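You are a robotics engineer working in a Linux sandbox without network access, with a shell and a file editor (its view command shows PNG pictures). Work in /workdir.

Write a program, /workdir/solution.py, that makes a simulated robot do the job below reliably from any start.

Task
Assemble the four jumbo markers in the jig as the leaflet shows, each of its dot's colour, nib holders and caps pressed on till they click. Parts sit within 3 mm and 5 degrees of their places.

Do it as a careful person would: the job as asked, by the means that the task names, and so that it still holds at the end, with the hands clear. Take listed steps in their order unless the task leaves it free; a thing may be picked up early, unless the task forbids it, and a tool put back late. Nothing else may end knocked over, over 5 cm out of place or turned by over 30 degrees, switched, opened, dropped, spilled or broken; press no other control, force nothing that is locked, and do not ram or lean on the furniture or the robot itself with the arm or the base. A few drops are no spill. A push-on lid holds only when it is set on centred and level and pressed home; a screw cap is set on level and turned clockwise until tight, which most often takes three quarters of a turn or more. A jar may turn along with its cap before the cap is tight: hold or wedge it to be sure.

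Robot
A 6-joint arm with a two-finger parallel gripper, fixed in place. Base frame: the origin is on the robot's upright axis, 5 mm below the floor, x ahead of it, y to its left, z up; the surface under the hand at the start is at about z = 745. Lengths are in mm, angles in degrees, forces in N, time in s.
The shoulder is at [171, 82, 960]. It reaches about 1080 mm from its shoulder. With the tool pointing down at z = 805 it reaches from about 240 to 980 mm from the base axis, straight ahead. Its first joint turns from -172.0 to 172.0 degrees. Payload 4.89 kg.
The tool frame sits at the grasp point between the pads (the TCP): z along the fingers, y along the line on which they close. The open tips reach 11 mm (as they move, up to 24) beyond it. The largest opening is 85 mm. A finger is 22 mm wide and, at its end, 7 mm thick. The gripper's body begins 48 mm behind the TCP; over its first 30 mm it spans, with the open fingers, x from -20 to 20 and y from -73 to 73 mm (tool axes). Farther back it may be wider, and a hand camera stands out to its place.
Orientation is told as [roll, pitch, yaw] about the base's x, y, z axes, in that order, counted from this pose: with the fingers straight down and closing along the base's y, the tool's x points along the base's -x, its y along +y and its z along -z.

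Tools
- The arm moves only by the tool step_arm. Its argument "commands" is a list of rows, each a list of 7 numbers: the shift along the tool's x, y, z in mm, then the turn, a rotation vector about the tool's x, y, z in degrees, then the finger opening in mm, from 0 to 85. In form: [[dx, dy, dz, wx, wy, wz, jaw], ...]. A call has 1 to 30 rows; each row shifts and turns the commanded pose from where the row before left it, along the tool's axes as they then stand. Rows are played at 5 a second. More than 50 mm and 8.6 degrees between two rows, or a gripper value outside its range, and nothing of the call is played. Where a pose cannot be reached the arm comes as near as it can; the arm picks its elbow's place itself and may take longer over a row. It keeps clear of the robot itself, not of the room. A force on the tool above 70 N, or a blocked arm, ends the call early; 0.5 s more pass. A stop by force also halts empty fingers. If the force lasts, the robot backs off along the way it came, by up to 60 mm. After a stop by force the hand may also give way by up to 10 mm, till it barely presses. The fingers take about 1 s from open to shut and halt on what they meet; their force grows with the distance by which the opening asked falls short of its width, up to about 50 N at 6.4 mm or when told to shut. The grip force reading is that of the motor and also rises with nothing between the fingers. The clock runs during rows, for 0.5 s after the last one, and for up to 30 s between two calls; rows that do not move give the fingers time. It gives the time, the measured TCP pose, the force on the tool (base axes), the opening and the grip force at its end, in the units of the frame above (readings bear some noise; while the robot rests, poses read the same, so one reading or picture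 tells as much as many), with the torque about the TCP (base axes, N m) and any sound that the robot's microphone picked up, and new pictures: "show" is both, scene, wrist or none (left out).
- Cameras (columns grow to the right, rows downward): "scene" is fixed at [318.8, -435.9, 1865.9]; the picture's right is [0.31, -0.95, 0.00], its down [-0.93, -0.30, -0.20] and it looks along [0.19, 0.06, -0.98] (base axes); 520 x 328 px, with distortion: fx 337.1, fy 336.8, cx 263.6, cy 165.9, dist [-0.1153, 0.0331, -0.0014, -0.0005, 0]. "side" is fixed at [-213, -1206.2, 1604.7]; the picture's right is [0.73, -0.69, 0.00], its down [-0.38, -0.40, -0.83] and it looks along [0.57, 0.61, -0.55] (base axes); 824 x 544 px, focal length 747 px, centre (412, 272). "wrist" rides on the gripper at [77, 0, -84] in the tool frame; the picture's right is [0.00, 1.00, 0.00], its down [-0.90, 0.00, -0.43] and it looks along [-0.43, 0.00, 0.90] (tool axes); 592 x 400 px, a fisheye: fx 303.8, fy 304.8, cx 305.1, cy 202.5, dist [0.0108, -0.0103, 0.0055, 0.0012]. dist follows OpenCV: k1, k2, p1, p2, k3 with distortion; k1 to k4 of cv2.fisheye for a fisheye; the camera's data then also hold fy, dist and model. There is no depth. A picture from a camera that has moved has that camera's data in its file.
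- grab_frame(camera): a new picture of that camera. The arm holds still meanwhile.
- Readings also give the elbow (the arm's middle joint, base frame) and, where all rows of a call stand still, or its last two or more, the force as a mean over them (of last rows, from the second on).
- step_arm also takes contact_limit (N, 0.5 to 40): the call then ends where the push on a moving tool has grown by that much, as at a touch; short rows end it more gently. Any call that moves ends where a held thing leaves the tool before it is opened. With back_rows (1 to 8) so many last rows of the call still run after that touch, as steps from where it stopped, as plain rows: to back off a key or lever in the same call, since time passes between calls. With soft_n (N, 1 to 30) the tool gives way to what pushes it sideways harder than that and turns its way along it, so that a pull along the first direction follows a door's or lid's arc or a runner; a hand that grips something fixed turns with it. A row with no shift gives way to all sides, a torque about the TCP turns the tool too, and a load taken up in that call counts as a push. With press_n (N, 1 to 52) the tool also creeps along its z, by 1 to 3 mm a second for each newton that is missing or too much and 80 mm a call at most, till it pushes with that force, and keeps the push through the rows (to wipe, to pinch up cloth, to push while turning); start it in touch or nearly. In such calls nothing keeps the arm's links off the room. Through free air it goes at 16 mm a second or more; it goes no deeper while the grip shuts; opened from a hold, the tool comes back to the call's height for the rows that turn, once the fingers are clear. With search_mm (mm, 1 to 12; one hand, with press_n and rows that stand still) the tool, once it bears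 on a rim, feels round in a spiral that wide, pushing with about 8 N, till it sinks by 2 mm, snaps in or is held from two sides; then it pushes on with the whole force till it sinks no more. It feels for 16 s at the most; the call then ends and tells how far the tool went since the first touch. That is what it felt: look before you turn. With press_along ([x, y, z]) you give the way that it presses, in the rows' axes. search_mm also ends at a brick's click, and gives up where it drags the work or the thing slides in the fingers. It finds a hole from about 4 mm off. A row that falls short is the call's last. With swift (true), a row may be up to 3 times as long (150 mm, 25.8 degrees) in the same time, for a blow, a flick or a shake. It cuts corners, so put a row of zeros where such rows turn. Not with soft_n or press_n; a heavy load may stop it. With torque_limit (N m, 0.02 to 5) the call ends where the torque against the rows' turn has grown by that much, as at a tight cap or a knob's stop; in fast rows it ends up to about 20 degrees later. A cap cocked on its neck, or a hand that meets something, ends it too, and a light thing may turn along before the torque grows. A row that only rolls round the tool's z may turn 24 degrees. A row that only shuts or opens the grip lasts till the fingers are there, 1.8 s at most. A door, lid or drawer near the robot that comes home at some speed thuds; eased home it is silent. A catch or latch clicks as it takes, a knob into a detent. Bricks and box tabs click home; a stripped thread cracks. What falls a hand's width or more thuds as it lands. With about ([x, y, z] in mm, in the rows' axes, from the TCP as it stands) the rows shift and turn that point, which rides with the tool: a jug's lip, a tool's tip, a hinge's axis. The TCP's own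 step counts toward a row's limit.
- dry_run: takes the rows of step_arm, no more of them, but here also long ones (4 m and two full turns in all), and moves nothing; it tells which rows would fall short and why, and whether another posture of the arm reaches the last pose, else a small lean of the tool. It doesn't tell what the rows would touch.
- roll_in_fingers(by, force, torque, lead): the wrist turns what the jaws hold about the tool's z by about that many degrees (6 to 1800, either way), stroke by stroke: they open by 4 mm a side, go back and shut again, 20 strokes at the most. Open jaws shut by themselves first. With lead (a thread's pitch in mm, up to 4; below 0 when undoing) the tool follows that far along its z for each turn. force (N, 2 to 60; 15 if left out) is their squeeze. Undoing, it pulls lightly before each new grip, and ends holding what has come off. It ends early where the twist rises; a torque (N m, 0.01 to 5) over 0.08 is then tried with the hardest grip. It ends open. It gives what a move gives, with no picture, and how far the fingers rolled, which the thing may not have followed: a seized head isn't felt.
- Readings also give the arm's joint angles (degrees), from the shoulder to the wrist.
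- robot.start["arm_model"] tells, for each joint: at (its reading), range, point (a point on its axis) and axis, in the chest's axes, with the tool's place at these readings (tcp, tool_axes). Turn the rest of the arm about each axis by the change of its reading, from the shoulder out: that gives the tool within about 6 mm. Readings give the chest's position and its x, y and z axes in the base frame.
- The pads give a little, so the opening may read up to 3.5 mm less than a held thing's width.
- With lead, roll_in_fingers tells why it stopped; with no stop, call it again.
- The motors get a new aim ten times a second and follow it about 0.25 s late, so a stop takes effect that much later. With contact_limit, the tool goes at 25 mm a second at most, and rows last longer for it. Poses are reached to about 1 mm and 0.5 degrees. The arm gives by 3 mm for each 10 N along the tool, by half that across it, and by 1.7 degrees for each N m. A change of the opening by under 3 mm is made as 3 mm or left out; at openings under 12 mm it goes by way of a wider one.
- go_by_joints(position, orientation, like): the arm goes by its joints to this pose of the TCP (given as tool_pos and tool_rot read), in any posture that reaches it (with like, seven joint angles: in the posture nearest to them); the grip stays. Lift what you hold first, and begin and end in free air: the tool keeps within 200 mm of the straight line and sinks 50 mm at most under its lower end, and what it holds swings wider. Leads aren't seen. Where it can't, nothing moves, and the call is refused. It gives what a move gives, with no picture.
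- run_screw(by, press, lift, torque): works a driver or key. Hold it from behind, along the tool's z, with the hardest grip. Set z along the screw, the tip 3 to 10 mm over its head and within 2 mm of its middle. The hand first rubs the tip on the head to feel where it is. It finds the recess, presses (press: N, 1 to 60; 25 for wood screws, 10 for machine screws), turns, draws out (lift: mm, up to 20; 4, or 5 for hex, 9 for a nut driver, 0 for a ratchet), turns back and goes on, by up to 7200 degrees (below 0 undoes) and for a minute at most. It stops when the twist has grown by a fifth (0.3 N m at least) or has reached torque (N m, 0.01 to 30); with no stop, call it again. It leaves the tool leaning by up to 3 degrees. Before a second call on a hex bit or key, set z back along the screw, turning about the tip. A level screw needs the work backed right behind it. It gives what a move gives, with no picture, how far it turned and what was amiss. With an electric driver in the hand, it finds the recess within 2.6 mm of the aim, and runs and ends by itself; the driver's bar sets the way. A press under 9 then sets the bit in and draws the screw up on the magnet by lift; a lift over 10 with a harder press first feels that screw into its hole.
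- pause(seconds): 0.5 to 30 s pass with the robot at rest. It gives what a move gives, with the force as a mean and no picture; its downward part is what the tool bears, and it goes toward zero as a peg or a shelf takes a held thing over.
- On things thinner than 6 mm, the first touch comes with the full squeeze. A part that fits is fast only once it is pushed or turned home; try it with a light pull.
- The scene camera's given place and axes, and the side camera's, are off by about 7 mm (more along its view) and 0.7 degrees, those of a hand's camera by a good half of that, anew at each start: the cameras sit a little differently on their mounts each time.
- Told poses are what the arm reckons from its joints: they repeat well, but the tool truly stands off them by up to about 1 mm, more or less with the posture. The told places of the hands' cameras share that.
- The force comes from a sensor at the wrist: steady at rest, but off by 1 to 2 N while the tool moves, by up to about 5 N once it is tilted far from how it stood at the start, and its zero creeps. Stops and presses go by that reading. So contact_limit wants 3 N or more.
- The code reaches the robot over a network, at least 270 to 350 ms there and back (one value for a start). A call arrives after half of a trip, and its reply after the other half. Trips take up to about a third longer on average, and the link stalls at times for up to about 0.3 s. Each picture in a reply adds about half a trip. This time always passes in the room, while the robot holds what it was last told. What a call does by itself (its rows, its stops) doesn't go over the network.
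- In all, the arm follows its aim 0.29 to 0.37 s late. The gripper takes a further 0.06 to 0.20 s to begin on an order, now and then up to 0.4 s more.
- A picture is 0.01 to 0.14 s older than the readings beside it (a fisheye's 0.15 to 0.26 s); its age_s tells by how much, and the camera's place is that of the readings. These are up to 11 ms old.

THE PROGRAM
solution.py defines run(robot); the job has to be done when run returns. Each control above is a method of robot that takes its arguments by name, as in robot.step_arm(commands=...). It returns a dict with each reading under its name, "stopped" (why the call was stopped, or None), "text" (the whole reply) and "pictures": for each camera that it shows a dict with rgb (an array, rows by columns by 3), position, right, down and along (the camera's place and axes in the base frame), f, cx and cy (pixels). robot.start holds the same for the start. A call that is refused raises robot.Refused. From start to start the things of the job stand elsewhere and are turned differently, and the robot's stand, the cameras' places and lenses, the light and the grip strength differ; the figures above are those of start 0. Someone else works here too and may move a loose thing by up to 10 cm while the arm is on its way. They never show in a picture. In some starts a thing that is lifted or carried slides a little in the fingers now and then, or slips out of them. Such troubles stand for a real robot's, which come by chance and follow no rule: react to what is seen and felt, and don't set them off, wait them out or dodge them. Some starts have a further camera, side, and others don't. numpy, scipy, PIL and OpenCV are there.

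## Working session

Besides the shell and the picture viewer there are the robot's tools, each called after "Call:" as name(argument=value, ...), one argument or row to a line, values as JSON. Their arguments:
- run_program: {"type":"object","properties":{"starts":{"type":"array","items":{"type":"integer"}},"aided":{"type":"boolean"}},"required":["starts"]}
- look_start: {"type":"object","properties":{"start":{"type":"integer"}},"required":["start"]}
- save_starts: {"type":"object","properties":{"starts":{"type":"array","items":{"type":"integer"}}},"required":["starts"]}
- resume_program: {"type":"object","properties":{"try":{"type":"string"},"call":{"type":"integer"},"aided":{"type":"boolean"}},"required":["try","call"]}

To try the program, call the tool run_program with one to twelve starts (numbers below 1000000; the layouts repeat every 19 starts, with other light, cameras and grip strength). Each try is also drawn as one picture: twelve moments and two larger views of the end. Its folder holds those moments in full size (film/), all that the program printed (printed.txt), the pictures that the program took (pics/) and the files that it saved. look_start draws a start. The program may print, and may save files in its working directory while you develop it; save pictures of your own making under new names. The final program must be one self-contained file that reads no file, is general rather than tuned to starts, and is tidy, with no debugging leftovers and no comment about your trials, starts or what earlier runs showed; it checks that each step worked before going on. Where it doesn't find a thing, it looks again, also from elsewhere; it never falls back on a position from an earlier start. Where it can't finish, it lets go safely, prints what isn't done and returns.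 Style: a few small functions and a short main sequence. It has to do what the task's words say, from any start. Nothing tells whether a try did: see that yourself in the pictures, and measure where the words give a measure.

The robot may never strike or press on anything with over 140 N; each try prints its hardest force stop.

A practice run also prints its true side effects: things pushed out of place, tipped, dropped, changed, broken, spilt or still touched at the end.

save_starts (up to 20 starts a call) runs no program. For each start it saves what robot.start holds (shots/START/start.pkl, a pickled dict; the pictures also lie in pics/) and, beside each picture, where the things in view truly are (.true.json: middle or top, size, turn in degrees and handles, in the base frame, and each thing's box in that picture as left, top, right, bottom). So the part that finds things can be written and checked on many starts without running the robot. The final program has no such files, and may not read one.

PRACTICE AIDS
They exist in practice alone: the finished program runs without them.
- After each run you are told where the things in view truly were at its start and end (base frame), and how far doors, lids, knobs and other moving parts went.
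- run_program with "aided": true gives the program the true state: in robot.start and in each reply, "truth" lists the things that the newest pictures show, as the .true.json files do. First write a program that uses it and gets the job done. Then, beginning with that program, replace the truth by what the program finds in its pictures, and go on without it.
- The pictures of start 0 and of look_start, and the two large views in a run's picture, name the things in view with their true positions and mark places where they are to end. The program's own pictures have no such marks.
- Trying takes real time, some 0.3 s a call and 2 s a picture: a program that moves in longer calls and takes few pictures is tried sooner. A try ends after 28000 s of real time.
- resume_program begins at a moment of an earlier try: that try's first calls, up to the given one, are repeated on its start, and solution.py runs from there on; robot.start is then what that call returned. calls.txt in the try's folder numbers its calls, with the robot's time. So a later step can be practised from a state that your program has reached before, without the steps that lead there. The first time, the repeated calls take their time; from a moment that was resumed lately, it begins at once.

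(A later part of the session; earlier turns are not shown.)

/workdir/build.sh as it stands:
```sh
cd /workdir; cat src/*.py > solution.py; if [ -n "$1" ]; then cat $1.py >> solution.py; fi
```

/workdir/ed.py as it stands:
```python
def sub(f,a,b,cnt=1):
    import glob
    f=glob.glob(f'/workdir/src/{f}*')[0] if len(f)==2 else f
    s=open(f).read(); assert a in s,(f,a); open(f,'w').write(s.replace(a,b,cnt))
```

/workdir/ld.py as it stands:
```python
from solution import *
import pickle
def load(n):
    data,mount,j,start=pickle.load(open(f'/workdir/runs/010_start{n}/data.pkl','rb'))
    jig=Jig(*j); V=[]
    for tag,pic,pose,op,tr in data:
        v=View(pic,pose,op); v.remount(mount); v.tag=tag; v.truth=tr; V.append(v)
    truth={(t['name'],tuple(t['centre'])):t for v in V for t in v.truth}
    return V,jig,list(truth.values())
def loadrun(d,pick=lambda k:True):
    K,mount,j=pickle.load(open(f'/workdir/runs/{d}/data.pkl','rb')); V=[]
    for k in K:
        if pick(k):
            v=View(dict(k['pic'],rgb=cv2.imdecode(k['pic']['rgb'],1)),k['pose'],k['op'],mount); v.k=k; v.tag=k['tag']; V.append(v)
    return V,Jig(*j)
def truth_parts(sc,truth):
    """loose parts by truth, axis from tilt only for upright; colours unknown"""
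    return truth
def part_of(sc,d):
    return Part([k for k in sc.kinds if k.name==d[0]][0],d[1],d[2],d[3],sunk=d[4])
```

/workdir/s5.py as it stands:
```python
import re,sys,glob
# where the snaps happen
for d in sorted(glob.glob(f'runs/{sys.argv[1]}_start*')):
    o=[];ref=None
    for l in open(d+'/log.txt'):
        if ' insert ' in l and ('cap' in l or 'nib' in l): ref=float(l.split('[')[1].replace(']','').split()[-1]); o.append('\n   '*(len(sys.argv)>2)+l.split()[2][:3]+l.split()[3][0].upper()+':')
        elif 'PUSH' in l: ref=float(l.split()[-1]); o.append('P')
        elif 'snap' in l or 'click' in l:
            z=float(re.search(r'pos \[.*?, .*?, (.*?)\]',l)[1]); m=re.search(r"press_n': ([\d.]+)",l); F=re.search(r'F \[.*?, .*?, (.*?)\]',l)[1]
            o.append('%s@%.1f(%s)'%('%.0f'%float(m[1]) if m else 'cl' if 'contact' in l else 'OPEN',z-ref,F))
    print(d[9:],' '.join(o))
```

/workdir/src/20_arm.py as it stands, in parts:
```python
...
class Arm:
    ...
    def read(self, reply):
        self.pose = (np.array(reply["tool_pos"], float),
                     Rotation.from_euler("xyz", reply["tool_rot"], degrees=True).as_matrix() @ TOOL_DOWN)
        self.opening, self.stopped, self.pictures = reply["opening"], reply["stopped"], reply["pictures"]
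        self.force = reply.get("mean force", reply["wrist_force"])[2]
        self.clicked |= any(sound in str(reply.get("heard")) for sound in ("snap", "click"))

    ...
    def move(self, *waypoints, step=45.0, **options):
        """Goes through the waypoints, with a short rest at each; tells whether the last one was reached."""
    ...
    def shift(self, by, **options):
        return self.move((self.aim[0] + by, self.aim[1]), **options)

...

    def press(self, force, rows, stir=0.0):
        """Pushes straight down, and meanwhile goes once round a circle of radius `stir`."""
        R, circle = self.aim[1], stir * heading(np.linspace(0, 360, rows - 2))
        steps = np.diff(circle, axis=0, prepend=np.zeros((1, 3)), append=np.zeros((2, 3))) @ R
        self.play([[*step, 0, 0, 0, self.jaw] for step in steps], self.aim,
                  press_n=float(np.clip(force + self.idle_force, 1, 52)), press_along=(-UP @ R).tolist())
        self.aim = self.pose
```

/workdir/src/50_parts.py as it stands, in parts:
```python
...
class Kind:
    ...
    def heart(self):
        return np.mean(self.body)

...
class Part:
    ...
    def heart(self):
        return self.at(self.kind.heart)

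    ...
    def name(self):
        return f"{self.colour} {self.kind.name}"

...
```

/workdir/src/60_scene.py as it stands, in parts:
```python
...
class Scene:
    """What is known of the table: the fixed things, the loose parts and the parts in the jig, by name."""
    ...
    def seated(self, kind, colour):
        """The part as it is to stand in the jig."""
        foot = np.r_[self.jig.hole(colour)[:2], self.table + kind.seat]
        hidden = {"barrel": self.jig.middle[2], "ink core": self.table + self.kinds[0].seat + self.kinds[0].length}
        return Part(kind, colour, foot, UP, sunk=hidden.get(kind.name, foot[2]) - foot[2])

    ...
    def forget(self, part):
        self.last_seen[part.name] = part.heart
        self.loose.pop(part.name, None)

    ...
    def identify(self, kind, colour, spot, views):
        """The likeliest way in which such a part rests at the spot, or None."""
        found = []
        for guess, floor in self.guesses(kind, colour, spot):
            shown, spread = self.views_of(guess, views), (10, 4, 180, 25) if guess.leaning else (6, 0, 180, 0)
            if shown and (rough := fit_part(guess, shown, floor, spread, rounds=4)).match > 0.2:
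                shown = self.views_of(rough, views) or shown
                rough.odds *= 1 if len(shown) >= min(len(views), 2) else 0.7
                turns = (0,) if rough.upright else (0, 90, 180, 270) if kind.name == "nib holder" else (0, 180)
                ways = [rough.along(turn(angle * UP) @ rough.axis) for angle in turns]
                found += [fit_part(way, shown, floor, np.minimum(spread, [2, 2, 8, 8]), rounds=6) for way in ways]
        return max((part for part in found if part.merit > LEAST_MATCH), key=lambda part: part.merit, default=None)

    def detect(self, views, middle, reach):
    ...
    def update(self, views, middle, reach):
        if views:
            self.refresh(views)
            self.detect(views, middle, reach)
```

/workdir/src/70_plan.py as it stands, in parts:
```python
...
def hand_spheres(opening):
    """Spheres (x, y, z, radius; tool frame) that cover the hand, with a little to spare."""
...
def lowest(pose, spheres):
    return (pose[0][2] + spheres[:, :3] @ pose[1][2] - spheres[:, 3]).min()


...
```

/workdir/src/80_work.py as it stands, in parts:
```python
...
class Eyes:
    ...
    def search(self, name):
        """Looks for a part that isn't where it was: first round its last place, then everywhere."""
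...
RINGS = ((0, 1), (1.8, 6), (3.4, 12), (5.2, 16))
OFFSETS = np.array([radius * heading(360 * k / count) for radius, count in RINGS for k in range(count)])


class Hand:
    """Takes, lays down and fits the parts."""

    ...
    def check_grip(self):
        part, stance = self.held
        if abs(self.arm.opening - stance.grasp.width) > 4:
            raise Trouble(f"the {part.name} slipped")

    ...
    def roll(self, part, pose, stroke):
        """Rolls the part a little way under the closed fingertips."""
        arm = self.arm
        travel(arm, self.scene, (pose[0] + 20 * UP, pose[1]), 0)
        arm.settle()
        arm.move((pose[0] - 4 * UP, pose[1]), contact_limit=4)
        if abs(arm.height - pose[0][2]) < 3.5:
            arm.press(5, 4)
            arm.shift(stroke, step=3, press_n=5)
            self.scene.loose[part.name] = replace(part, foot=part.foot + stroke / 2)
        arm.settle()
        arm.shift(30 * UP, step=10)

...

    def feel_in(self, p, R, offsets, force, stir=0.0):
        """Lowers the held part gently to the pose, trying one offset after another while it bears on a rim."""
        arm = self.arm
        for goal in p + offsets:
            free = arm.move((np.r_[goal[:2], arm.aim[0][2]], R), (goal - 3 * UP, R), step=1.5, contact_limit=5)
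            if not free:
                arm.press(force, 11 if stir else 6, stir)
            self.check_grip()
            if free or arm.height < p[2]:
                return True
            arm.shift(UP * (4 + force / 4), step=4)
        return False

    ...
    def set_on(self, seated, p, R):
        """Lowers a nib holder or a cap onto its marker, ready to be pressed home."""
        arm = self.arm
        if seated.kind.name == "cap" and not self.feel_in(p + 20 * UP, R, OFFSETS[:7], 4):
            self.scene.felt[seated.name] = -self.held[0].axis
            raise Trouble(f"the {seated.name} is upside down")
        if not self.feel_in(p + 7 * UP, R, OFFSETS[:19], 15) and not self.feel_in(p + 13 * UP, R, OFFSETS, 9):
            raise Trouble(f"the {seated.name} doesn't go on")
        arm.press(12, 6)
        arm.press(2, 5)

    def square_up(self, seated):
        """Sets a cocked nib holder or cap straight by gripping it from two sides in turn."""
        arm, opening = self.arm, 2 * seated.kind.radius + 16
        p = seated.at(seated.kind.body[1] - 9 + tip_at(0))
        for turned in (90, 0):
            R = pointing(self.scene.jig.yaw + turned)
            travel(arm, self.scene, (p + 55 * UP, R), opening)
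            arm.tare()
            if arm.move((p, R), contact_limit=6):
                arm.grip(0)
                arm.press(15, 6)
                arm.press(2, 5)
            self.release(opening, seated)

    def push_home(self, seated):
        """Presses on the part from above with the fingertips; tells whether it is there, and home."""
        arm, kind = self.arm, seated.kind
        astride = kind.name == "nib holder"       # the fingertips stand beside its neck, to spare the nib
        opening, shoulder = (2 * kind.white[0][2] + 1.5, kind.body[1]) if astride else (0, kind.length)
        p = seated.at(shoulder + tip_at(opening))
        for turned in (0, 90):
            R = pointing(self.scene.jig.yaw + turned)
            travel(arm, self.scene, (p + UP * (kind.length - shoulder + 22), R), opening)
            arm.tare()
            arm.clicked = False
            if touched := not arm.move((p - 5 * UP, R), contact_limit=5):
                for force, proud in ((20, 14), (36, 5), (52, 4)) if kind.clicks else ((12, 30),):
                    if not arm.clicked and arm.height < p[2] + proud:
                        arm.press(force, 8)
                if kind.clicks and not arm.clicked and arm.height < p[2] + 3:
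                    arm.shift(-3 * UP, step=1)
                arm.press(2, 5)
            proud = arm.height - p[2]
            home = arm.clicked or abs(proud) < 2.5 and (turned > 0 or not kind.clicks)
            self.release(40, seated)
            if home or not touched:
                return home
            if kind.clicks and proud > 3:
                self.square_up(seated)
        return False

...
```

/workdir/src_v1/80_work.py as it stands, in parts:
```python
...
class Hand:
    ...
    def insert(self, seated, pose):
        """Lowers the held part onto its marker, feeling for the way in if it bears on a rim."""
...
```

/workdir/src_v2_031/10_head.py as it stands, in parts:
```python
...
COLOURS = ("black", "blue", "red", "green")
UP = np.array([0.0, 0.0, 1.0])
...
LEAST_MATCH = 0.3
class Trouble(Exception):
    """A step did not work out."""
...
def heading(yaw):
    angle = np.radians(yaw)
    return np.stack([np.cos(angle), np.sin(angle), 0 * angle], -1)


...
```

```bash
cd /workdir && for r in 023 027 030 031 037; do python3 s5.py $r; done | grep -o "[a-z]*C: [PO0-9]" | sed 's/[0-9]$/side/' | sort | uniq -c; grep -n -i -B3 -A2 "above 70\|exceed\|70 N" runs/037_start61/log.txt | cut -c1-220 | head -20; python3 - <<'EOF'
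import re,glob
for d in sorted(glob.glob('/workdir/runs/03[017]_start*')):
    L=open(d+'/log.txt').read().split('\n'); o=[]
    for i,l in enumerate(L):
        if ' insert ' in l and ' cap ' in l:
            ref=float(l.split('[')[1].replace(']','').split()[-1])
            for j in range(i+1,i+9):
                m=re.search(r"5 \{'press_n': [\d.]+\} pos \[.*?, .*?, (.*?)\]",L[j])
                if m:
                    z=float(re.search(r"pos \[.*?, .*?, (.*?)\]",L[j-1])[1])
                    o.append('%s %.1f %s'%(l.split()[2][:3],z-ref,'side' if 'snap' in L[j-1]+L[j] else 'OPEN' if 'snap' in L[j+1] else 'P')); break
    if any(x.startswith('blu') and 'side' not in x for x in o): print(d[-9:],' | '.join(sorted(o)))
EOF
```

```text
     31 blaC: P
     13 blaC: side
      5 bluC: O
     24 bluC: P
     15 bluC: side
     28 greC: P
     16 greC: side
     31 redC: P
     13 redC: side
176-  #330 PUSH red nib holder 861.6
177-    #333 t876 2 {'contact_limit': 5} pos [567.6, -358.5, 865.5] F [1.0, 0.1, 0.7] op 18.4 stopped in row 2: the force on the tool changed by as much as was asked; the commanded pose now lies on the row's line, as far
178-    #334 t878 8 {'press_n': 20.19} pos [568.1, -358.6, 863.9] F [-0.1, 0.7, 18.7] op 18.9   
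179:    #335 t880 8 {'press_n': 36.19} pos [567.8, -359.0, 860.6] F [0.2, 0.0, 0.6] op 18.4 stopped in row 3: the force on the tool passed its limit at 70 N (the readings are from after the stop); the commanded pose is n
180-    #336 t882 5 {'press_n': 2.19} pos [567.9, -359.1, 860.6] F [-0.1, 0.1, 2.0] op 18.4   
181-   pushed True
0_start11 bla -0.3 P | blu -0.4 P | gre -1.0 side | red -0.2 P
0_start13 blu -0.8 P | gre -1.2 P | red -1.9 P
0_start14 bla -0.8 P | blu -0.5 P | gre 0.3 P | red -0.4 P
0_start18 bla -1.0 P | blu -1.0 P | gre -0.1 P | red 0.2 P
30_start5 bla -1.9 side | blu -1.1 OPEN | gre -2.4 side | red -1.7 P
1_start13 bla -0.6 P | blu -0.8 P | gre -0.6 P | red -1.1 P
1_start40 bla -0.3 P | blu -0.5 P | gre 0.3 P | red 0.3 P
1_start41 bla 0.2 P | blu -0.7 P | gre -0.5 P | red -0.9 P
1_start43 bla -0.2 P | blu 0.7 P | gre 0.0 P | red -0.6 P
1_start45 bla -0.1 P | blu -0.8 P | gre 0.4 P | red -0.6 P
1_start46 bla -1.0 P | blu -1.0 P | gre -1.1 P | red -0.6 P
1_start48 bla -0.1 P | blu 0.4 P | gre 0.2 P | red -0.2 P
1_start56 bla -0.5 P | blu -0.2 P | gre 0.7 P | red -0.9 P
7_start57 bla -0.6 side | blu -0.2 OPEN | gre 0.3 P | red 0.7 P
7_start58 bla -0.5 P | blu -0.5 OPEN | gre 0.0 P | red -0.9 P
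7_start59 bla -1.5 P | blu -1.4 P | gre -2.4 P | red -1.1 P
7_start60 bla -1.3 side | blu -0.7 P | gre -1.1 P | red -1.1 side
7_start61 bla -0.9 side | blu -0.3 P | gre -1.1 side | red -1.1 side
7_start63 bla 0.6 P | blu 0.3 OPEN | gre -1.9 side | red -1.7 side
7_start65 bla 0.5 P | blu 0.5 P | gre 0.7 P | red 0.5 P
```

```bash
cd /workdir
cat > /tmp/e.py <<'EOF'
import sys; sys.path.insert(0,'/workdir')
from ed import sub
s=open('src/80_work.py').read()
i=s.index('    def feel_in('); j=s.index('    def square_up(')
s=s[:i]+'''    def feel_in(self, p, R, offsets, *presses):
        """Lowers the held part gently to the pose, trying one offset after another while it bears on a rim."""
        arm = self.arm
        for goal in p + offsets:
            free = arm.move((np.r_[goal[:2], arm.aim[0][2]], R), (goal - 3 * UP, R), step=1.2, contact_limit=4)
            for force, stir in presses:
                if not free and arm.height > p[2] - 1:
                    arm.press(force, stir)
            self.check_grip()
            if free or arm.height < p[2]:
                return True
            arm.shift(UP * (4 + force / 4), step=4)
        return False

    def sink_in(self, seated, p, R):
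        """Lowers a barrel or an ink core into its hole, as far as the fingers can follow.

        It is stirred on the rim only lightly, or it would pivot in the fingers.
        """
        arm = self.arm
        if not self.feel_in(p + (seated.sunk - 5) * UP, R, OFFSETS, (3, 2.5), (7, 0)):
            raise Trouble(f"the {seated.name} doesn't go in")
        depth = p[2] + max(seated.foot[2] + seated.sunk + 2 - lowest((p, R), hand_spheres(arm.opening)), 0)
        for _ in range(3):
            if arm.height > depth + 3:
                arm.shift(UP * (depth - arm.aim[0][2]), contact_limit=6)

    def set_on(self, seated, p, R):
        """Lowers a nib holder or a cap onto its marker, ready to be pressed home."""
        if seated.kind.name == "cap" and not self.feel_in(p + 20 * UP, R, OFFSETS[:7], (4, 0)):
            self.scene.felt[seated.name] = -self.held[0].axis
            raise Trouble(f"the {seated.name} is upside down")
        if not (self.feel_in(p + 7 * UP, R, OFFSETS[:19], (15, 0)) or self.feel_in(p + 13 * UP, R, OFFSETS, (9, 0))):
            raise Trouble(f"the {seated.name} doesn't go on")
        if seated.kind.name == "nib holder":
            self.arm.press(12)
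        self.arm.ease()

'''+s[j:]
open('src/80_work.py','w').write(s)
sub('20','''    def press(self, force, rows, stir=0.0):
        """Pushes straight down, and meanwhile goes once round a circle of radius `stir`."""
        R, circle = self.aim[1], stir * heading(np.linspace(0, 360, rows - 2))
''','''    def press(self, force, stir=0.0):
        """Pushes straight down, and meanwhile goes once round a circle of radius `stir`."""
        R, circle = self.aim[1], stir * heading(np.linspace(0, 360, 11 if stir else 5))
''')
sub('20','''press_along=(-UP @ R).tolist())
        self.aim = self.pose
''','''press_along=(-UP @ R).tolist())
        self.aim = self.pose

    def ease(self):
        """Takes the push off, if there is one."""
        if self.force > self.idle_force + 5:
            self.press(2)
''')
sub('80','arm.press(5, 4)','arm.press(5)')
sub('80','''                arm.press(15, 6)
                arm.press(2, 5)
''','''                arm.press(15)
                arm.ease()
''')
sub('80','''                for force, proud in ((20, 14), (36, 5), (52, 4)) if kind.clicks else ((12, 30),):
                    if not arm.clicked and arm.height < p[2] + proud:
                        arm.press(force, 8)
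''','''                for force, proud in PRESSES if kind.clicks else PRESSES[:1]:
                    if not arm.clicked and arm.height < p[2] + proud:
                        arm.press(force)
''')
sub('80','''step=1)
                arm.press(2, 5)
''','''step=1)
                arm.ease()
''')
sub('80','''for k in range(count)])
''','''for k in range(count)])

# The forces with which a part is pressed in turn, each only if the part stands no higher than this over its seat.
PRESSES = ((12, 30), (20, 14), (28, 6), (36, 5), (44, 4), (52, 4))
''')
sub('60','''        return max((part for part in found if part.merit > LEAST_MATCH), key=lambda part: part.merit, default=None)
''','''        found = [part for part in found if part.merit > LEAST_MATCH and not (part.leaning and part.upright)]
        return max(found, key=lambda part: part.merit, default=None)
''')
EOF
python3 /tmp/e.py && ./build.sh && cat > r1.py <<'EOF'
from ld import *
import sys,glob
for d in sys.argv[1:]:
    V,jig=loadrun(d,lambda k:k['tag']=='close_views' and k['cur'][0] in('cap','nib holder')); sc=Scene(jig); sc.plates*=2
    G={}
    for v in V: G.setdefault((v.k['cur'][0],v.k['cur'][1],tuple(v.k['cur'][2])),[]).append(v)
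    for key,vs in G.items():
        p=part_of(sc,vs[0].k['cur']); m=[sc.identify(k,p.colour,p.heart,vs[:2]) for k in sc.kinds[2:]]
        print(d,vs[0].k['n'],p.name,*['%.2f'%(x.merit if x else 0) for x in m],flush=True)
EOF
export OMP_NUM_THREADS=1 OPENBLAS_NUM_THREADS=1; (python3 r1.py $(ls runs | grep ^037) > /tmp/a.txt & python3 r1.py $(ls runs | grep ^031) > /tmp/b.txt; wait); cat /tmp/a.txt /tmp/b.txt > /tmp/r1.txt; python3 - <<'EOF'
import numpy as np
L=[l.split() for l in open('/tmp/r1.txt')]
for k in('nib','cap'):
  for c in ('black','blue','red','green'):
    A=np.array([l[-2:] for l in L if l[3]==k and l[2]==c],float); d=A[:,0]-A[:,1]
    print(k,c,len(A),'nib',np.percentile(A[:,0],[0,10,50,100]).round(2),'cap',np.percentile(A[:,1],[0,10,50,100]).round(2),'diff',np.sort(d)[[0,1,2,3,4,-3,-2,-1]].round(2))
EOF
```

```text
nib black 39 nib [0.   0.62 0.7  0.8 ] cap [0.   0.31 0.37 0.53] diff [0.   0.   0.   0.22 0.23 0.4  0.41 0.42]
nib blue 44 nib [0.46 0.6  0.86 0.98] cap [0.   0.31 0.44 0.91] diff [-0.44 -0.44 -0.43 -0.43  0.18  0.72  0.74  0.75]
nib red 42 nib [0.   0.85 0.94 0.99] cap [0.   0.34 0.44 0.49] diff [0.   0.   0.   0.42 0.43 0.57 0.58 0.6 ]
nib green 30 nib [0.   0.69 0.81 0.95] cap [0.   0.35 0.44 0.48] diff [0.   0.21 0.25 0.31 0.31 0.47 0.47 0.48]
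cap black 34 nib [0.   0.33 0.38 0.49] cap [0.64 0.7  0.75 0.88] diff [-0.64 -0.43 -0.41 -0.41 -0.4  -0.31 -0.29 -0.29]
cap blue 35 nib [0.49 0.51 0.55 0.59] cap [0.75 0.78 0.92 0.97] diff [-0.44 -0.43 -0.41 -0.4  -0.39 -0.22 -0.21 -0.2 ]
cap red 43 nib [0.   0.52 0.58 0.62] cap [0.   0.76 0.96 1.  ] diff [-0.46 -0.46 -0.43 -0.42 -0.4  -0.17  0.    0.  ]
cap green 39 nib [0.   0.39 0.47 0.56] cap [0.   0.65 0.79 0.92] diff [-0.44 -0.42 -0.39 -0.39 -0.39 -0.23 -0.21  0.  ]
```

```bash
cd /workdir && cat > /tmp/e.py <<'EOF'
import sys; sys.path.insert(0,'/workdir')
from ed import sub
sub('80','''            scene.forget(expected)
            if part := scene.identify(expected.kind, expected.colour, expected.heart, views):
                scene.loose[name] = part
''','''            part = scene.confirm(expected, views)
''')
sub('60','''    def detect(self, views''','''    def confirm(self, expected, views):
        """The part as close pictures show it; None if it is gone, or was mixed up with another of its colour."""
        self.forget(expected)
        alike = [kind for kind in self.kinds if kind is expected.kind
                 or kind.clicks and expected.kind.clicks and f"{expected.colour} {kind.name}" not in self.built]
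        found = filter(None, (self.identify(kind, expected.colour, expected.heart, views) for kind in alike))
        if part := max(found, key=lambda part: part.merit, default=None):
            self.last_seen[expected.name] = self.loose.get(part.name, expected).heart
            self.loose[part.name] = part
        return self.loose.get(expected.name)

    def detect(self, views''')
sub('60','''    def parts(self):''','''    def forget_all(self, colour):
        self.loose = {name: part for name, part in self.loose.items() if part.colour != colour}
        self.last_seen = {name: place for name, place in self.last_seen.items() if not name.startswith(colour)}

    def parts(self):''')
sub('80','''        else:
            failures[colour] += 1
''','''            continue
        failures[colour] += 1
        if failures[colour] in (3, 5):
            scene.forget_all(colour)
''')
sub('80','failures[colour] < 5]','failures[colour] < 7]')
sub('80','''    """Fits the parts of one kind, the easiest first; gives the colours for which that worked."""''','''    """Fits the parts of one kind, the easiest first; gives the colours for which that worked.

    After repeated trouble with a part, all parts of its colour are looked for afresh.
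    """''')
EOF
python3 /tmp/e.py && ./build.sh && cat > r2.py <<'EOF'
from ld import *
V,jig=loadrun('037_start62',lambda k:k['n'] in (256,258,260,288,290)); sc=Scene(jig); sc.plates*=2
p=part_of(sc,V[3].k['cur']); sc.loose[p.name]=p
c=Part(sc.kinds[3],'blue',np.array([519,-527,749.])-18*heading(111),heading(111),match=.8); sc.loose[c.name]=c
print(sc.confirm(p,V[3:]),sc.last_seen,{n:(q.heart.round(),q.match) for n,q in sc.loose.items()})
for k in sc.kinds:
    for col in COLOURS:
        if col!='blue' or not k.clicks: sc.built[f'{col} {k.name}']=sc.seated(k,col)
sc.update(V[:3],sc.last_seen[p.name],(220,220)); print({n:(q.heart.round(),q.match) for n,q in sc.loose.items()})
EOF
python3 r2.py
```

```text
None {'blue nib holder': array([ 518.72154202, -526.27459216,  749.        ])} {'blue cap': (array([ 548., -512.,  749.]), np.float32(0.91062236))}
{'blue cap': (array([ 548., -512.,  749.]), np.float32(0.9069006)), 'blue nib holder': (array([ 507., -540.,  753.]), np.float32(0.8224411))}
```

```bash
cd /workdir && ./build.sh dev && python3 -c "import solution"
```

```text
(no output)
```

Call:
run_program(
  starts=[57,62,69,70,71,72,73,74,75,76,77,78],
  aided=false,
)

```text
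start 57: the program ran to its end; ended at 1226 s after 465 calls; force stops 0; side effects: none; picture: runs/044_start57/film.png
truly, at the start (base frame, mm): marker barrel middle [547.0, -110.0, 788.0], turned -58.0 degrees; ink core middle [604.0, 16.0, 796.0], turned -94.0 degrees; marker barrel middle [745.0, 65.0, 788.0], turned -145.0 degrees; ink core middle [598.0, -90.0, 796.0], turned -94.0 degrees; marker barrel middle [734.0, -345.0, 788.0], turned -70.0 degrees; ink core middle [608.0, 68.0, 796.0], turned -94.0 degrees; marker barrel middle [722.0, -91.0, 788.0], turned 163.0 degrees; ink core middle [601.0, -37.0, 796.0], turned -94.0 degrees; nib holder middle [768.0, -710.0, 757.0], turned 48.0 degrees; jumbo cap middle [437.0, -457.0, 757.0], turned -101.0 degrees; nib holder middle [531.0, -418.0, 757.0], turned -115.0 degrees; jumbo cap middle [427.0, -592.0, 757.0], turned 20.0 degrees; nib holder middle [684.0, -600.0, 757.0], turned -121.0 degrees; jumbo cap middle [624.0, -788.0, 757.0], turned 158.0 degrees; nib holder middle [492.0, -318.0, 757.0], turned -107.0 degrees; jumbo cap middle [439.0, -339.0, 757.0], turned -3.0 degrees
truly, at the end (base frame, mm): marker barrel middle [601.0, -247.0, 793.0], turned -66.0 degrees; ink core middle [602.0, -247.0, 800.0], turned -116.0 degrees; marker barrel middle [598.0, -300.0, 793.0], turned 168.0 degrees; ink core middle [598.0, -300.0, 800.0], turned -98.0 degrees; marker barrel middle [594.0, -353.0, 793.0], turned -93.0 degrees; ink core middle [594.0, -353.0, 800.0], turned -131.0 degrees; marker barrel middle [591.0, -405.0, 793.0], turned 144.0 degrees; ink core middle [590.0, -406.0, 800.0], turned -136.0 degrees; nib holder middle [601.0, -247.0, 852.0], turned -107.0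 degrees; jumbo cap middle [601.0, -247.0, 868.0], turned 161.0 degrees; nib holder middle [598.0, -299.0, 852.0], turned -159.0 degrees; jumbo cap middle [598.0, -299.0, 868.0], turned 161.0 degrees; nib holder middle [594.0, -353.0, 852.0], turned 160.0 degrees; jumbo cap middle [594.0, -353.0, 868.0], turned 171.0 degrees; nib holder middle [591.0, -405.0, 852.0], turned 171.0 degrees; jumbo cap middle [591.0, -405.0, 868.0], turned 167.0 degrees

start 62: the program ran to its end; ended at 1131 s after 424 calls; force stops 0; side effects: none; picture: runs/044_start62/film.png
truly, at the start (base frame, mm): marker barrel middle [648.0, -360.0, 780.0], turned -41.0 degrees; ink core middle [595.0, 19.0, 788.0], turned -95.0 degrees; marker barrel middle [524.0, -242.0, 780.0], turned 88.0 degrees; ink core middle [586.0, -87.0, 788.0], turned -95.0 degrees; marker barrel middle [651.0, -252.0, 780.0], turned -122.0 degrees; ink core middle [599.0, 72.0, 788.0], turned -95.0 degrees; marker barrel middle [768.0, 56.0, 780.0], turned 75.0 degrees; ink core middle [590.0, -34.0, 788.0], turned -95.0 degrees; nib holder middle [449.0, -303.0, 749.0], turned 154.0 degrees; jumbo cap middle [546.0, -598.0, 749.0], turned 35.0 degrees; nib holder middle [609.0, -489.0, 749.0], turned 10.0 degrees; jumbo cap middle [519.0, -527.0, 749.0], turned 111.0 degrees; nib holder middle [515.0, -684.0, 749.0], turned 70.0 degrees; jumbo cap middle [364.0, -386.0, 749.0], turned 84.0 degrees; nib holder middle [649.0, -426.0, 749.0], turned 1.0 degrees; jumbo cap middle [619.0, -592.0, 749.0], turned -108.0 degrees
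truly, at the end (base frame, mm): marker barrel middle [587.0, -244.0, 785.0], turned -32.0 degrees; ink core middle [587.0, -244.0, 792.0], turned -117.0 degrees; marker barrel middle [583.0, -296.0, 785.0], turned 54.0 degrees; ink core middle [584.0, -296.0, 792.0], turned -115.0 degrees; marker barrel middle [579.0, -349.0, 785.0], turned -132.0 degrees; ink core middle [579.0, -349.0, 792.0], turned -131.0 degrees; marker barrel middle [574.0, -402.0, 785.0], turned 25.0 degrees; ink core middle [574.0, -401.0, 792.0], turned -129.0 degrees; nib holder middle [587.0, -244.0, 844.0], turned 160.0 degrees; jumbo cap middle [587.0, -244.0, 860.0], turned 160.0 degrees; nib holder middle [583.0, -296.0, 844.0], turned 155.0 degrees; jumbo cap middle [583.0, -296.0, 860.0], turned 176.0 degrees; nib holder middle [579.0, -349.0, 844.0], turned 160.0 degrees; jumbo cap middle [579.0, -349.0, 860.0], turned 159.0 degrees; nib holder middle [574.0, -402.0, 844.0], turned 160.0 degrees; jumbo cap middle [574.0, -402.0, 860.0], turned 158.0 degrees

start 69: the program ran to its end; ended at 1182 s after 445 calls; force stops 0; side effects: none; picture: runs/044_start69/film.png
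truly, at the start (base frame, mm): marker barrel middle [861.0, 163.0, 792.0], turned -159.0 degrees; ink core middle [629.0, 158.0, 801.0], turned -92.0 degrees; marker barrel middle [454.0, 224.0, 792.0], turned -150.0 degrees; ink core middle [627.0, 51.0, 801.0], turned -92.0 degrees; marker barrel middle [691.0, -57.0, 792.0], turned -175.0 degrees; ink core middle [631.0, 211.0, 801.0], turned -92.0 degrees; marker barrel middle [554.0, 175.0, 792.0], turned -135.0 degrees; ink core middle [628.0, 104.0, 801.0], turned -92.0 degrees; nib holder middle [644.0, -325.0, 762.0], turned 145.0 degrees; jumbo cap middle [764.0, -336.0, 761.0], turned -6.0 degrees; nib holder middle [486.0, -526.0, 762.0], turned -12.0 degrees; jumbo cap middle [546.0, -380.0, 761.0], turned -68.0 degrees; nib holder middle [784.0, -122.0, 762.0], turned 101.0 degrees; jumbo cap middle [651.0, -484.0, 761.0], turned -74.0 degrees; nib holder middle [569.0, -252.0, 762.0], turned -110.0 degrees; jumbo cap middle [458.0, -457.0, 761.0], turned 69.0 degrees
truly, at the end (base frame, mm): marker barrel middle [637.0, -104.0, 798.0], turned -179.0 degrees; ink core middle [637.0, -105.0, 805.0], turned -115.0 degrees; marker barrel middle [636.0, -158.0, 798.0], turned 130.0 degrees; ink core middle [636.0, -157.0, 805.0], turned -96.0 degrees; marker barrel middle [634.0, -211.0, 798.0], turned 136.0 degrees; ink core middle [634.0, -212.0, 805.0], turned -128.0 degrees; marker barrel middle [633.0, -264.0, 798.0], turned -177.0 degrees; ink core middle [633.0, -265.0, 805.0], turned -124.0 degrees; nib holder middle [637.0, -104.0, 858.0], turned -170.0 degrees; jumbo cap middle [637.0, -104.0, 874.0], turned 176.0 degrees; nib holder middle [636.0, -158.0, 858.0], turned 170.0 degrees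; jumbo cap middle [636.0, -158.0, 874.0], turned 172.0 degrees; nib holder middle [634.0, -211.0, 858.0], turned 160.0 degrees; jumbo cap middle [634.0, -211.0, 874.0], turned 157.0 degrees; nib holder middle [633.0, -264.0, 858.0], turned 175.0 degrees; jumbo cap middle [633.0, -263.0, 874.0], turned 171.0 degrees

start 70: the program ran to its end; ended at 1158 s after 458 calls; force stops 0; side effects: none; picture: runs/044_start70/film.png
truly, at the start (base frame, mm): marker barrel middle [672.0, 219.0, 778.0], turned 116.0 degrees; ink core middle [346.0, 532.0, 786.0], turned -38.0 degrees; marker barrel middle [312.0, 671.0, 778.0], turned 151.0 degrees; ink core middle [431.0, 465.0, 786.0], turned -38.0 degrees; marker barrel middle [517.0, 216.0, 778.0], turned -22.0 degrees; ink core middle [303.0, 565.0, 786.0], turned -38.0 degrees; marker barrel middle [620.0, 457.0, 778.0], turned 105.0 degrees; ink core middle [388.0, 498.0, 786.0], turned -38.0 degrees; nib holder middle [891.0, 153.0, 747.0], turned 86.0 degrees; jumbo cap middle [601.0, 271.0, 746.0], turned 1.0 degrees; nib holder middle [794.0, 316.0, 747.0], turned 110.0 degrees; jumbo cap middle [715.0, 136.0, 746.0], turned 67.0 degrees; nib holder middle [854.0, -4.0, 747.0], turned -107.0 degrees; jumbo cap middle [825.0, 244.0, 746.0], turned 13.0 degrees; nib holder middle [596.0, 176.0, 747.0], turned -92.0 degrees; jumbo cap middle [698.0, 396.0, 746.0], turned 1.0 degrees
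truly, at the end (base frame, mm): marker barrel middle [560.0, 382.0, 783.0], turned 127.0 degrees; ink core middle [560.0, 383.0, 791.0], turned -80.0 degrees; marker barrel middle [603.0, 349.0, 783.0], turned 89.0 degrees; ink core middle [603.0, 349.0, 791.0], turned -55.0 degrees; marker barrel middle [645.0, 315.0, 783.0], turned -12.0 degrees; ink core middle [645.0, 316.0, 791.0], turned -77.0 degrees; marker barrel middle [688.0, 282.0, 783.0], turned 73.0 degrees; ink core middle [689.0, 282.0, 791.0], turned -62.0 degrees; nib holder middle [560.0, 382.0, 843.0], turned -150.0 degrees; jumbo cap middle [560.0, 382.0, 860.0], turned -167.0 degrees; nib holder middle [603.0, 349.0, 844.0], turned -129.0 degrees; jumbo cap middle [604.0, 348.0, 860.0], turned -161.0 degrees; nib holder middle [645.0, 315.0, 843.0], turned -129.0 degrees; jumbo cap middle [645.0, 315.0, 860.0], turned -115.0 degrees; nib holder middle [688.0, 282.0, 843.0], turned -130.0 degrees; jumbo cap middle [688.0, 282.0, 860.0], turned -131.0 degrees

start 71: the program ran to its end; ended at 1434 s after 575 calls; force stops 0; side effects: none; picture: runs/044_start71/film.png
truly, at the start (base frame, mm): marker barrel middle [781.0, -207.0, 780.0], turned 117.0 degrees; ink core middle [674.0, 113.0, 788.0], turned -95.0 degrees; marker barrel middle [561.0, -57.0, 780.0], turned -13.0 degrees; ink core middle [666.0, 8.0, 788.0], turned -95.0 degrees; marker barrel middle [751.0, -260.0, 780.0], turned -110.0 degrees; ink core middle [678.0, 165.0, 788.0], turned -95.0 degrees; marker barrel middle [719.0, -150.0, 780.0], turned -76.0 degrees; ink core middle [670.0, 61.0, 788.0], turned -95.0 degrees; nib holder middle [472.0, -287.0, 750.0], turned -61.0 degrees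; jumbo cap middle [566.0, -166.0, 750.0], turned 16.0 degrees; nib holder middle [469.0, -198.0, 750.0], turned -59.0 degrees; jumbo cap middle [445.0, -391.0, 750.0], turned 166.0 degrees; nib holder middle [731.0, -326.0, 750.0], turned 65.0 degrees; jumbo cap middle [468.0, -574.0, 750.0], turned 76.0 degrees; nib holder middle [776.0, -695.0, 750.0], turned -157.0 degrees; jumbo cap middle [629.0, -424.0, 750.0], turned -88.0 degrees
truly, at the end (base frame, mm): marker barrel middle [667.0, -150.0, 786.0], turned 67.0 degrees; ink core middle [667.0, -151.0, 793.0], turned -72.0 degrees; marker barrel middle [663.0, -202.0, 786.0], turned -23.0 degrees; ink core middle [663.0, -203.0, 793.0], turned -116.0 degrees; marker barrel middle [659.0, -255.0, 786.0], turned -140.0 degrees; ink core middle [659.0, -254.0, 793.0], turned -129.0 degrees; marker barrel middle [655.0, -307.0, 786.0], turned -95.0 degrees; ink core middle [655.0, -307.0, 793.0], turned -140.0 degrees; nib holder middle [667.0, -150.0, 844.0], turned 171.0 degrees; jumbo cap middle [667.0, -150.0, 860.0], turned -168.0 degrees; nib holder middle [663.0, -202.0, 844.0], turned 170.0 degrees; jumbo cap middle [663.0, -202.0, 860.0], turned 163.0 degrees; nib holder middle [659.0, -255.0, 844.0], turned 170.0 degrees; jumbo cap middle [659.0, -255.0, 860.0], turned 157.0 degrees; nib holder middle [655.0, -307.0, 844.0], turned 170.0 degrees; jumbo cap middle [655.0, -307.0, 860.0], turned 158.0 degrees

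start 72: the program ran to its end; ended at 1170 s after 444 calls; force stops 0; side effects: none; picture: runs/044_start72/film.png
truly, at the start (base frame, mm): marker barrel middle [502.0, -148.0, 792.0], turned 35.0 degrees; ink core middle [569.0, 77.0, 800.0], turned -88.0 degrees; marker barrel middle [603.0, -110.0, 778.0], turned 60.0 degrees; ink core middle [572.0, -30.0, 800.0], turned -88.0 degrees; marker barrel middle [682.0, -190.0, 792.0], turned 73.0 degrees; ink core middle [567.0, 130.0, 800.0], turned -88.0 degrees; marker barrel middle [604.0, 192.0, 792.0], turned 107.0 degrees; ink core middle [570.0, 24.0, 800.0], turned -88.0 degrees; nib holder middle [438.0, -376.0, 762.0], turned 152.0 degrees; jumbo cap middle [676.0, -401.0, 761.0], turned 63.0 degrees; nib holder middle [616.0, -612.0, 762.0], turned 175.0 degrees; jumbo cap middle [761.0, -477.0, 761.0], turned 165.0 degrees; nib holder middle [615.0, -704.0, 762.0], turned 83.0 degrees; jumbo cap middle [736.0, -364.0, 761.0], turned -163.0 degrees; nib holder middle [530.0, -279.0, 762.0], turned 132.0 degrees; jumbo cap middle [486.0, -460.0, 761.0], turned 132.0 degrees
truly, at the end (base frame, mm): marker barrel middle [591.0, -185.0, 798.0], turned -18.0 degrees; ink core middle [591.0, -185.0, 805.0], turned -127.0 degrees; marker barrel middle [592.0, -237.0, 798.0], turned 166.0 degrees; ink core middle [592.0, -237.0, 805.0], turned -108.0 degrees; marker barrel middle [593.0, -291.0, 798.0], turned 53.0 degrees; ink core middle [593.0, -290.0, 805.0], turned -132.0 degrees; marker barrel middle [595.0, -344.0, 798.0], turned 59.0 degrees; ink core middle [595.0, -345.0, 805.0], turned -114.0 degrees; nib holder middle [591.0, -184.0, 857.0], turned 159.0 degrees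; jumbo cap middle [591.0, -184.0, 873.0], turned 154.0 degrees; nib holder middle [592.0, -237.0, 857.0], turned 169.0 degrees; jumbo cap middle [592.0, -237.0, 873.0], turned 170.0 degrees; nib holder middle [593.0, -291.0, 857.0], turned 166.0 degrees; jumbo cap middle [593.0, -291.0, 873.0], turned 168.0 degrees; nib holder middle [595.0, -345.0, 857.0], turned -176.0 degrees; jumbo cap middle [595.0, -345.0, 873.0], turned 170.0 degrees

start 73: the program ran to its end; ended at 1222 s after 456 calls; force stops 0; side effects: none; picture: runs/044_start73/film.png
truly, at the start (base frame, mm): marker barrel middle [550.0, 0.0, 787.0], turned -99.0 degrees; ink core middle [605.0, 283.0, 795.0], turned -83.0 degrees; marker barrel middle [528.0, 194.0, 787.0], turned 59.0 degrees; ink core middle [617.0, 180.0, 795.0], turned -83.0 degrees; marker barrel middle [866.0, 194.0, 787.0], turned 137.0 degrees; ink core middle [598.0, 335.0, 795.0], turned -83.0 degrees; marker barrel middle [724.0, 36.0, 787.0], turned -159.0 degrees; ink core middle [611.0, 231.0, 795.0], turned -83.0 degrees; nib holder middle [701.0, -326.0, 758.0], turned 77.0 degrees; jumbo cap middle [720.0, -11.0, 757.0], turned 20.0 degrees; nib holder middle [563.0, -512.0, 758.0], turned -89.0 degrees; jumbo cap middle [791.0, -196.0, 757.0], turned 80.0 degrees; nib holder middle [722.0, -119.0, 758.0], turned 142.0 degrees; jumbo cap middle [711.0, -255.0, 757.0], turned -76.0 degrees; nib holder middle [909.0, -407.0, 758.0], turned 13.0 degrees; jumbo cap middle [777.0, -304.0, 757.0], turned 84.0 degrees
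truly, at the end (base frame, mm): marker barrel middle [649.0, 23.0, 793.0], turned -99.0 degrees; ink core middle [648.0, 23.0, 800.0], turned -105.0 degrees; marker barrel middle [655.0, -28.0, 793.0], turned 2.0 degrees; ink core middle [655.0, -27.0, 800.0], turned -91.0 degrees; marker barrel middle [661.0, -80.0, 793.0], turned 85.0 degrees; ink core middle [661.0, -80.0, 800.0], turned -124.0 degrees; marker barrel middle [667.0, -132.0, 793.0], turned 158.0 degrees; ink core middle [667.0, -131.0, 800.0], turned -119.0 degrees; nib holder middle [649.0, 23.0, 851.0], turned -179.0 degrees; jumbo cap middle [649.0, 23.0, 866.0], turned -177.0 degrees; nib holder middle [655.0, -28.0, 851.0], turned -179.0 degrees; jumbo cap middle [655.0, -28.0, 867.0], turned -180.0 degrees; nib holder middle [661.0, -80.0, 851.0], turned 167.0 degrees; jumbo cap middle [661.0, -80.0, 866.0], turned 168.0 degrees; nib holder middle [667.0, -132.0, 851.0], turned -159.0 degrees; jumbo cap middle [667.0, -132.0, 866.0], turned -173.0 degrees

start 74: the program ran to its end; ended at 1282 s after 497 calls; force stops 0; side effects: none; picture: runs/044_start74/film.png
truly, at the start (base frame, mm): marker barrel middle [323.0, -322.0, 782.0], turned -8.0 degrees; ink core middle [573.0, -422.0, 790.0], turned -142.0 degrees; marker barrel middle [410.0, -474.0, 782.0], turned 11.0 degrees; ink core middle [489.0, -488.0, 790.0], turned -142.0 degrees; marker barrel middle [218.0, -456.0, 782.0], turned 139.0 degrees; ink core middle [615.0, -389.0, 790.0], turned -142.0 degrees; marker barrel middle [699.0, -534.0, 782.0], turned -165.0 degrees; ink core middle [531.0, -455.0, 790.0], turned -142.0 degrees; nib holder middle [70.0, -582.0, 751.0], turned 176.0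 degrees; jumbo cap middle [282.0, -508.0, 751.0], turned -17.0 degrees; nib holder middle [97.0, -729.0, 751.0], turned 12.0 degrees; jumbo cap middle [-6.0, -898.0, 751.0], turned -84.0 degrees; nib holder middle [255.0, -610.0, 751.0], turned -37.0 degrees; jumbo cap middle [140.0, -793.0, 751.0], turned 156.0 degrees; nib holder middle [-79.0, -833.0, 751.0], turned 78.0 degrees; jumbo cap middle [314.0, -778.0, 751.0], turned 142.0 degrees
truly, at the end (base frame, mm): marker barrel middle [376.0, -596.0, 787.0], turned -67.0 degrees; ink core middle [376.0, -596.0, 794.0], turned -165.0 degrees; marker barrel middle [334.0, -629.0, 787.0], turned 0.0 degrees; ink core middle [335.0, -628.0, 794.0], turned -163.0 degrees; marker barrel middle [293.0, -662.0, 787.0], turned 99.0 degrees; ink core middle [292.0, -662.0, 794.0], turned 171.0 degrees; marker barrel middle [251.0, -695.0, 787.0], turned 164.0 degrees; ink core middle [251.0, -694.0, 794.0], turned -174.0 degrees; nib holder middle [376.0, -596.0, 846.0], turned 108.0 degrees; jumbo cap middle [376.0, -596.0, 863.0], turned 120.0 degrees; nib holder middle [335.0, -628.0, 846.0], turned -4.0 degrees; jumbo cap middle [335.0, -628.0, 863.0], turned 112.0 degrees; nib holder middle [293.0, -662.0, 846.0], turned 107.0 degrees; jumbo cap middle [293.0, -662.0, 863.0], turned 120.0 degrees; nib holder middle [251.0, -695.0, 846.0], turned 97.0 degrees; jumbo cap middle [251.0, -695.0, 863.0], turned 130.0 degrees

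start 75: the program ran to its end; ended at 1174 s after 438 calls; force stops 0; side effects: none; picture: runs/044_start75/film.png
truly, at the start (base frame, mm): marker barrel middle [687.0, 121.0, 787.0], turned 52.0 degrees; ink core middle [566.0, 153.0, 795.0], turned -92.0 degrees; marker barrel middle [560.0, 309.0, 787.0], turned -107.0 degrees; ink core middle [562.0, 44.0, 795.0], turned -92.0 degrees; marker barrel middle [422.0, -178.0, 787.0], turned -26.0 degrees; ink core middle [568.0, 207.0, 795.0], turned -92.0 degrees; marker barrel middle [492.0, -194.0, 787.0], turned 125.0 degrees; ink core middle [564.0, 99.0, 795.0], turned -92.0 degrees; nib holder middle [443.0, -546.0, 756.0], turned -132.0 degrees; jumbo cap middle [525.0, -462.0, 755.0], turned 169.0 degrees; nib holder middle [491.0, -402.0, 756.0], turned -110.0 degrees; jumbo cap middle [452.0, -334.0, 755.0], turned -97.0 degrees; nib holder middle [349.0, -547.0, 756.0], turned -32.0 degrees; jumbo cap middle [708.0, -517.0, 755.0], turned 44.0 degrees; nib holder middle [601.0, -515.0, 756.0], turned -51.0 degrees; jumbo cap middle [627.0, -86.0, 755.0], turned 65.0 degrees
truly, at the end (base frame, mm): marker barrel middle [572.0, -109.0, 792.0], turned 31.0 degrees; ink core middle [572.0, -109.0, 800.0], turned -122.0 degrees; marker barrel middle [570.0, -163.0, 792.0], turned 175.0 degrees; ink core middle [571.0, -163.0, 800.0], turned -112.0 degrees; marker barrel middle [568.0, -217.0, 792.0], turned -56.0 degrees; ink core middle [568.0, -217.0, 800.0], turned -133.0 degrees; marker barrel middle [566.0, -271.0, 792.0], turned 118.0 degrees; ink core middle [566.0, -270.0, 800.0], turned -127.0 degrees; nib holder middle [572.0, -109.0, 852.0], turned 158.0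 degrees; jumbo cap middle [572.0, -109.0, 869.0], turned 149.0 degrees; nib holder middle [570.0, -163.0, 852.0], turned 161.0 degrees; jumbo cap middle [570.0, -163.0, 869.0], turned 179.0 degrees; nib holder middle [568.0, -216.0, 852.0], turned 160.0 degrees; jumbo cap middle [568.0, -216.0, 869.0], turned 154.0 degrees; nib holder middle [566.0, -271.0, 852.0], turned 162.0 degrees; jumbo cap middle [566.0, -271.0, 869.0], turned 170.0 degrees

start 76: the program ran to its end; ended at 1199 s after 464 calls; force stops 0; side effects: none; picture: runs/044_start76/film.png
truly, at the start (base frame, mm): marker barrel middle [547.0, -110.0, 788.0], turned -58.0 degrees; ink core middle [604.0, 16.0, 796.0], turned -94.0 degrees; marker barrel middle [745.0, 65.0, 788.0], turned -145.0 degrees; ink core middle [598.0, -90.0, 796.0], turned -94.0 degrees; marker barrel middle [734.0, -345.0, 788.0], turned -70.0 degrees; ink core middle [608.0, 68.0, 796.0], turned -94.0 degrees; marker barrel middle [722.0, -91.0, 788.0], turned 163.0 degrees; ink core middle [601.0, -37.0, 796.0], turned -94.0 degrees; nib holder middle [768.0, -710.0, 757.0], turned 48.0 degrees; jumbo cap middle [437.0, -457.0, 757.0], turned -101.0 degrees; nib holder middle [531.0, -418.0, 757.0], turned -115.0 degrees; jumbo cap middle [427.0, -592.0, 757.0], turned 20.0 degrees; nib holder middle [684.0, -600.0, 757.0], turned -121.0 degrees; jumbo cap middle [624.0, -788.0, 757.0], turned 158.0 degrees; nib holder middle [492.0, -318.0, 757.0], turned -107.0 degrees; jumbo cap middle [439.0, -339.0, 757.0], turned -3.0 degrees
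truly, at the end (base frame, mm): marker barrel middle [601.0, -247.0, 793.0], turned -66.0 degrees; ink core middle [601.0, -247.0, 800.0], turned -114.0 degrees; marker barrel middle [598.0, -299.0, 793.0], turned 165.0 degrees; ink core middle [597.0, -299.0, 800.0], turned -117.0 degrees; marker barrel middle [594.0, -353.0, 793.0], turned -92.0 degrees; ink core middle [594.0, -352.0, 800.0], turned -141.0 degrees; marker barrel middle [591.0, -405.0, 793.0], turned 147.0 degrees; ink core middle [591.0, -404.0, 800.0], turned -127.0 degrees; nib holder middle [601.0, -247.0, 852.0], turned -62.0 degrees; jumbo cap middle [601.0, -247.0, 868.0], turned -81.0 degrees; nib holder middle [598.0, -299.0, 852.0], turned 179.0 degrees; jumbo cap middle [598.0, -299.0, 868.0], turned 153.0 degrees; nib holder middle [594.0, -353.0, 852.0], turned 159.0 degrees; jumbo cap middle [594.0, -353.0, 868.0], turned 159.0 degrees; nib holder middle [591.0, -405.0, 852.0], turned 164.0 degrees; jumbo cap middle [591.0, -405.0, 868.0], turned 162.0 degrees

start 77: the program ran to its end; ended at 1389 s after 526 calls; force stops 0; side effects: none; picture: runs/044_start77/film.png
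truly, at the start (base frame, mm): marker barrel middle [177.0, 641.0, 778.0], turned -144.0 degrees; ink core middle [157.0, 750.0, 786.0], turned -45.0 degrees; marker barrel middle [457.0, 689.0, 778.0], turned 53.0 degrees; ink core middle [232.0, 675.0, 786.0], turned -45.0 degrees; marker barrel middle [52.0, 895.0, 778.0], turned -46.0 degrees; ink core middle [119.0, 788.0, 786.0], turned -45.0 degrees; marker barrel middle [365.0, 690.0, 778.0], turned 145.0 degrees; ink core middle [194.0, 713.0, 786.0], turned -45.0 degrees; nib holder middle [524.0, 428.0, 748.0], turned -155.0 degrees; jumbo cap middle [601.0, 226.0, 747.0], turned 11.0 degrees; nib holder middle [560.0, 560.0, 748.0], turned -105.0 degrees; jumbo cap middle [633.0, 347.0, 747.0], turned -133.0 degrees; nib holder middle [470.0, 610.0, 748.0], turned -136.0 degrees; jumbo cap middle [446.0, 331.0, 747.0], turned -92.0 degrees; nib holder middle [598.0, 396.0, 748.0], turned -144.0 degrees; jumbo cap middle [790.0, 429.0, 747.0], turned -25.0 degrees
truly, at the end (base frame, mm): marker barrel middle [352.0, 576.0, 784.0], turned -123.0 degrees; ink core middle [352.0, 577.0, 791.0], turned -71.0 degrees; marker barrel middle [391.0, 538.0, 784.0], turned 43.0 degrees; ink core middle [391.0, 539.0, 791.0], turned -59.0 degrees; marker barrel middle [428.0, 501.0, 784.0], turned -24.0 degrees; ink core middle [429.0, 501.0, 791.0], turned -78.0 degrees; marker barrel middle [466.0, 463.0, 784.0], turned 119.0 degrees; ink core middle [467.0, 463.0, 791.0], turned -61.0 degrees; nib holder middle [352.0, 576.0, 843.0], turned -8.0 degrees; jumbo cap middle [352.0, 576.0, 859.0], turned -118.0 degrees; nib holder middle [391.0, 538.0, 843.0], turned -128.0 degrees; jumbo cap middle [391.0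, 538.0, 859.0], turned -122.0 degrees; nib holder middle [428.0, 501.0, 843.0], turned -114.0 degrees; jumbo cap middle [428.0, 501.0, 859.0], turned -141.0 degrees; nib holder middle [466.0, 463.0, 843.0], turned -149.0 degrees; jumbo cap middle [466.0, 463.0, 859.0], turned -141.0 degrees

start 78: the program ran to its end; ended at 1246 s after 476 calls; force stops 0; side effects: none; picture: runs/044_start78/film.png
truly, at the start (base frame, mm): marker barrel middle [724.0, 143.0, 784.0], turned -47.0 degrees; ink core middle [653.0, 380.0, 792.0], turned -95.0 degrees; marker barrel middle [590.0, 462.0, 784.0], turned 84.0 degrees; ink core middle [645.0, 272.0, 792.0], turned -95.0 degrees; marker barrel middle [478.0, 61.0, 784.0], turned 164.0 degrees; ink core middle [658.0, 434.0, 792.0], turned -95.0 degrees; marker barrel middle [802.0, 459.0, 784.0], turned 35.0 degrees; ink core middle [649.0, 326.0, 792.0], turned -95.0 degrees; nib holder middle [773.0, -325.0, 753.0], turned 150.0 degrees; jumbo cap middle [764.0, -451.0, 753.0], turned 26.0 degrees; nib holder middle [653.0, -219.0, 753.0], turned -35.0 degrees; jumbo cap middle [478.0, -177.0, 753.0], turned 178.0 degrees; nib holder middle [710.0, 67.0, 753.0], turned 170.0 degrees; jumbo cap middle [468.0, -312.0, 753.0], turned 149.0 degrees; nib holder middle [630.0, -127.0, 753.0], turned 25.0 degrees; jumbo cap middle [553.0, 31.0, 753.0], turned 149.0 degrees
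truly, at the end (base frame, mm): marker barrel middle [647.0, 119.0, 790.0], turned -47.0 degrees; ink core middle [648.0, 119.0, 797.0], turned -115.0 degrees; marker barrel middle [643.0, 65.0, 790.0], turned 83.0 degrees; ink core middle [643.0, 65.0, 797.0], turned -104.0 degrees; marker barrel middle [638.0, 11.0, 790.0], turned -166.0 degrees; ink core middle [638.0, 11.0, 797.0], turned -124.0 degrees; marker barrel middle [634.0, -43.0, 790.0], turned 6.0 degrees; ink core middle [634.0, -42.0, 797.0], turned -117.0 degrees; nib holder middle [647.0, 119.0, 850.0], turned 156.0 degrees; jumbo cap middle [647.0, 119.0, 867.0], turned -169.0 degrees; nib holder middle [643.0, 65.0, 851.0], turned 180.0 degrees; jumbo cap middle [643.0, 64.0, 868.0], turned -170.0 degrees; nib holder middle [638.0, 11.0, 850.0], turned 168.0 degrees; jumbo cap middle [638.0, 11.0, 867.0], turned 170.0 degrees; nib holder middle [634.0, -43.0, 851.0], turned 170.0 degrees; jumbo cap middle [634.0, -43.0, 868.0], turned 180.0 degrees
```

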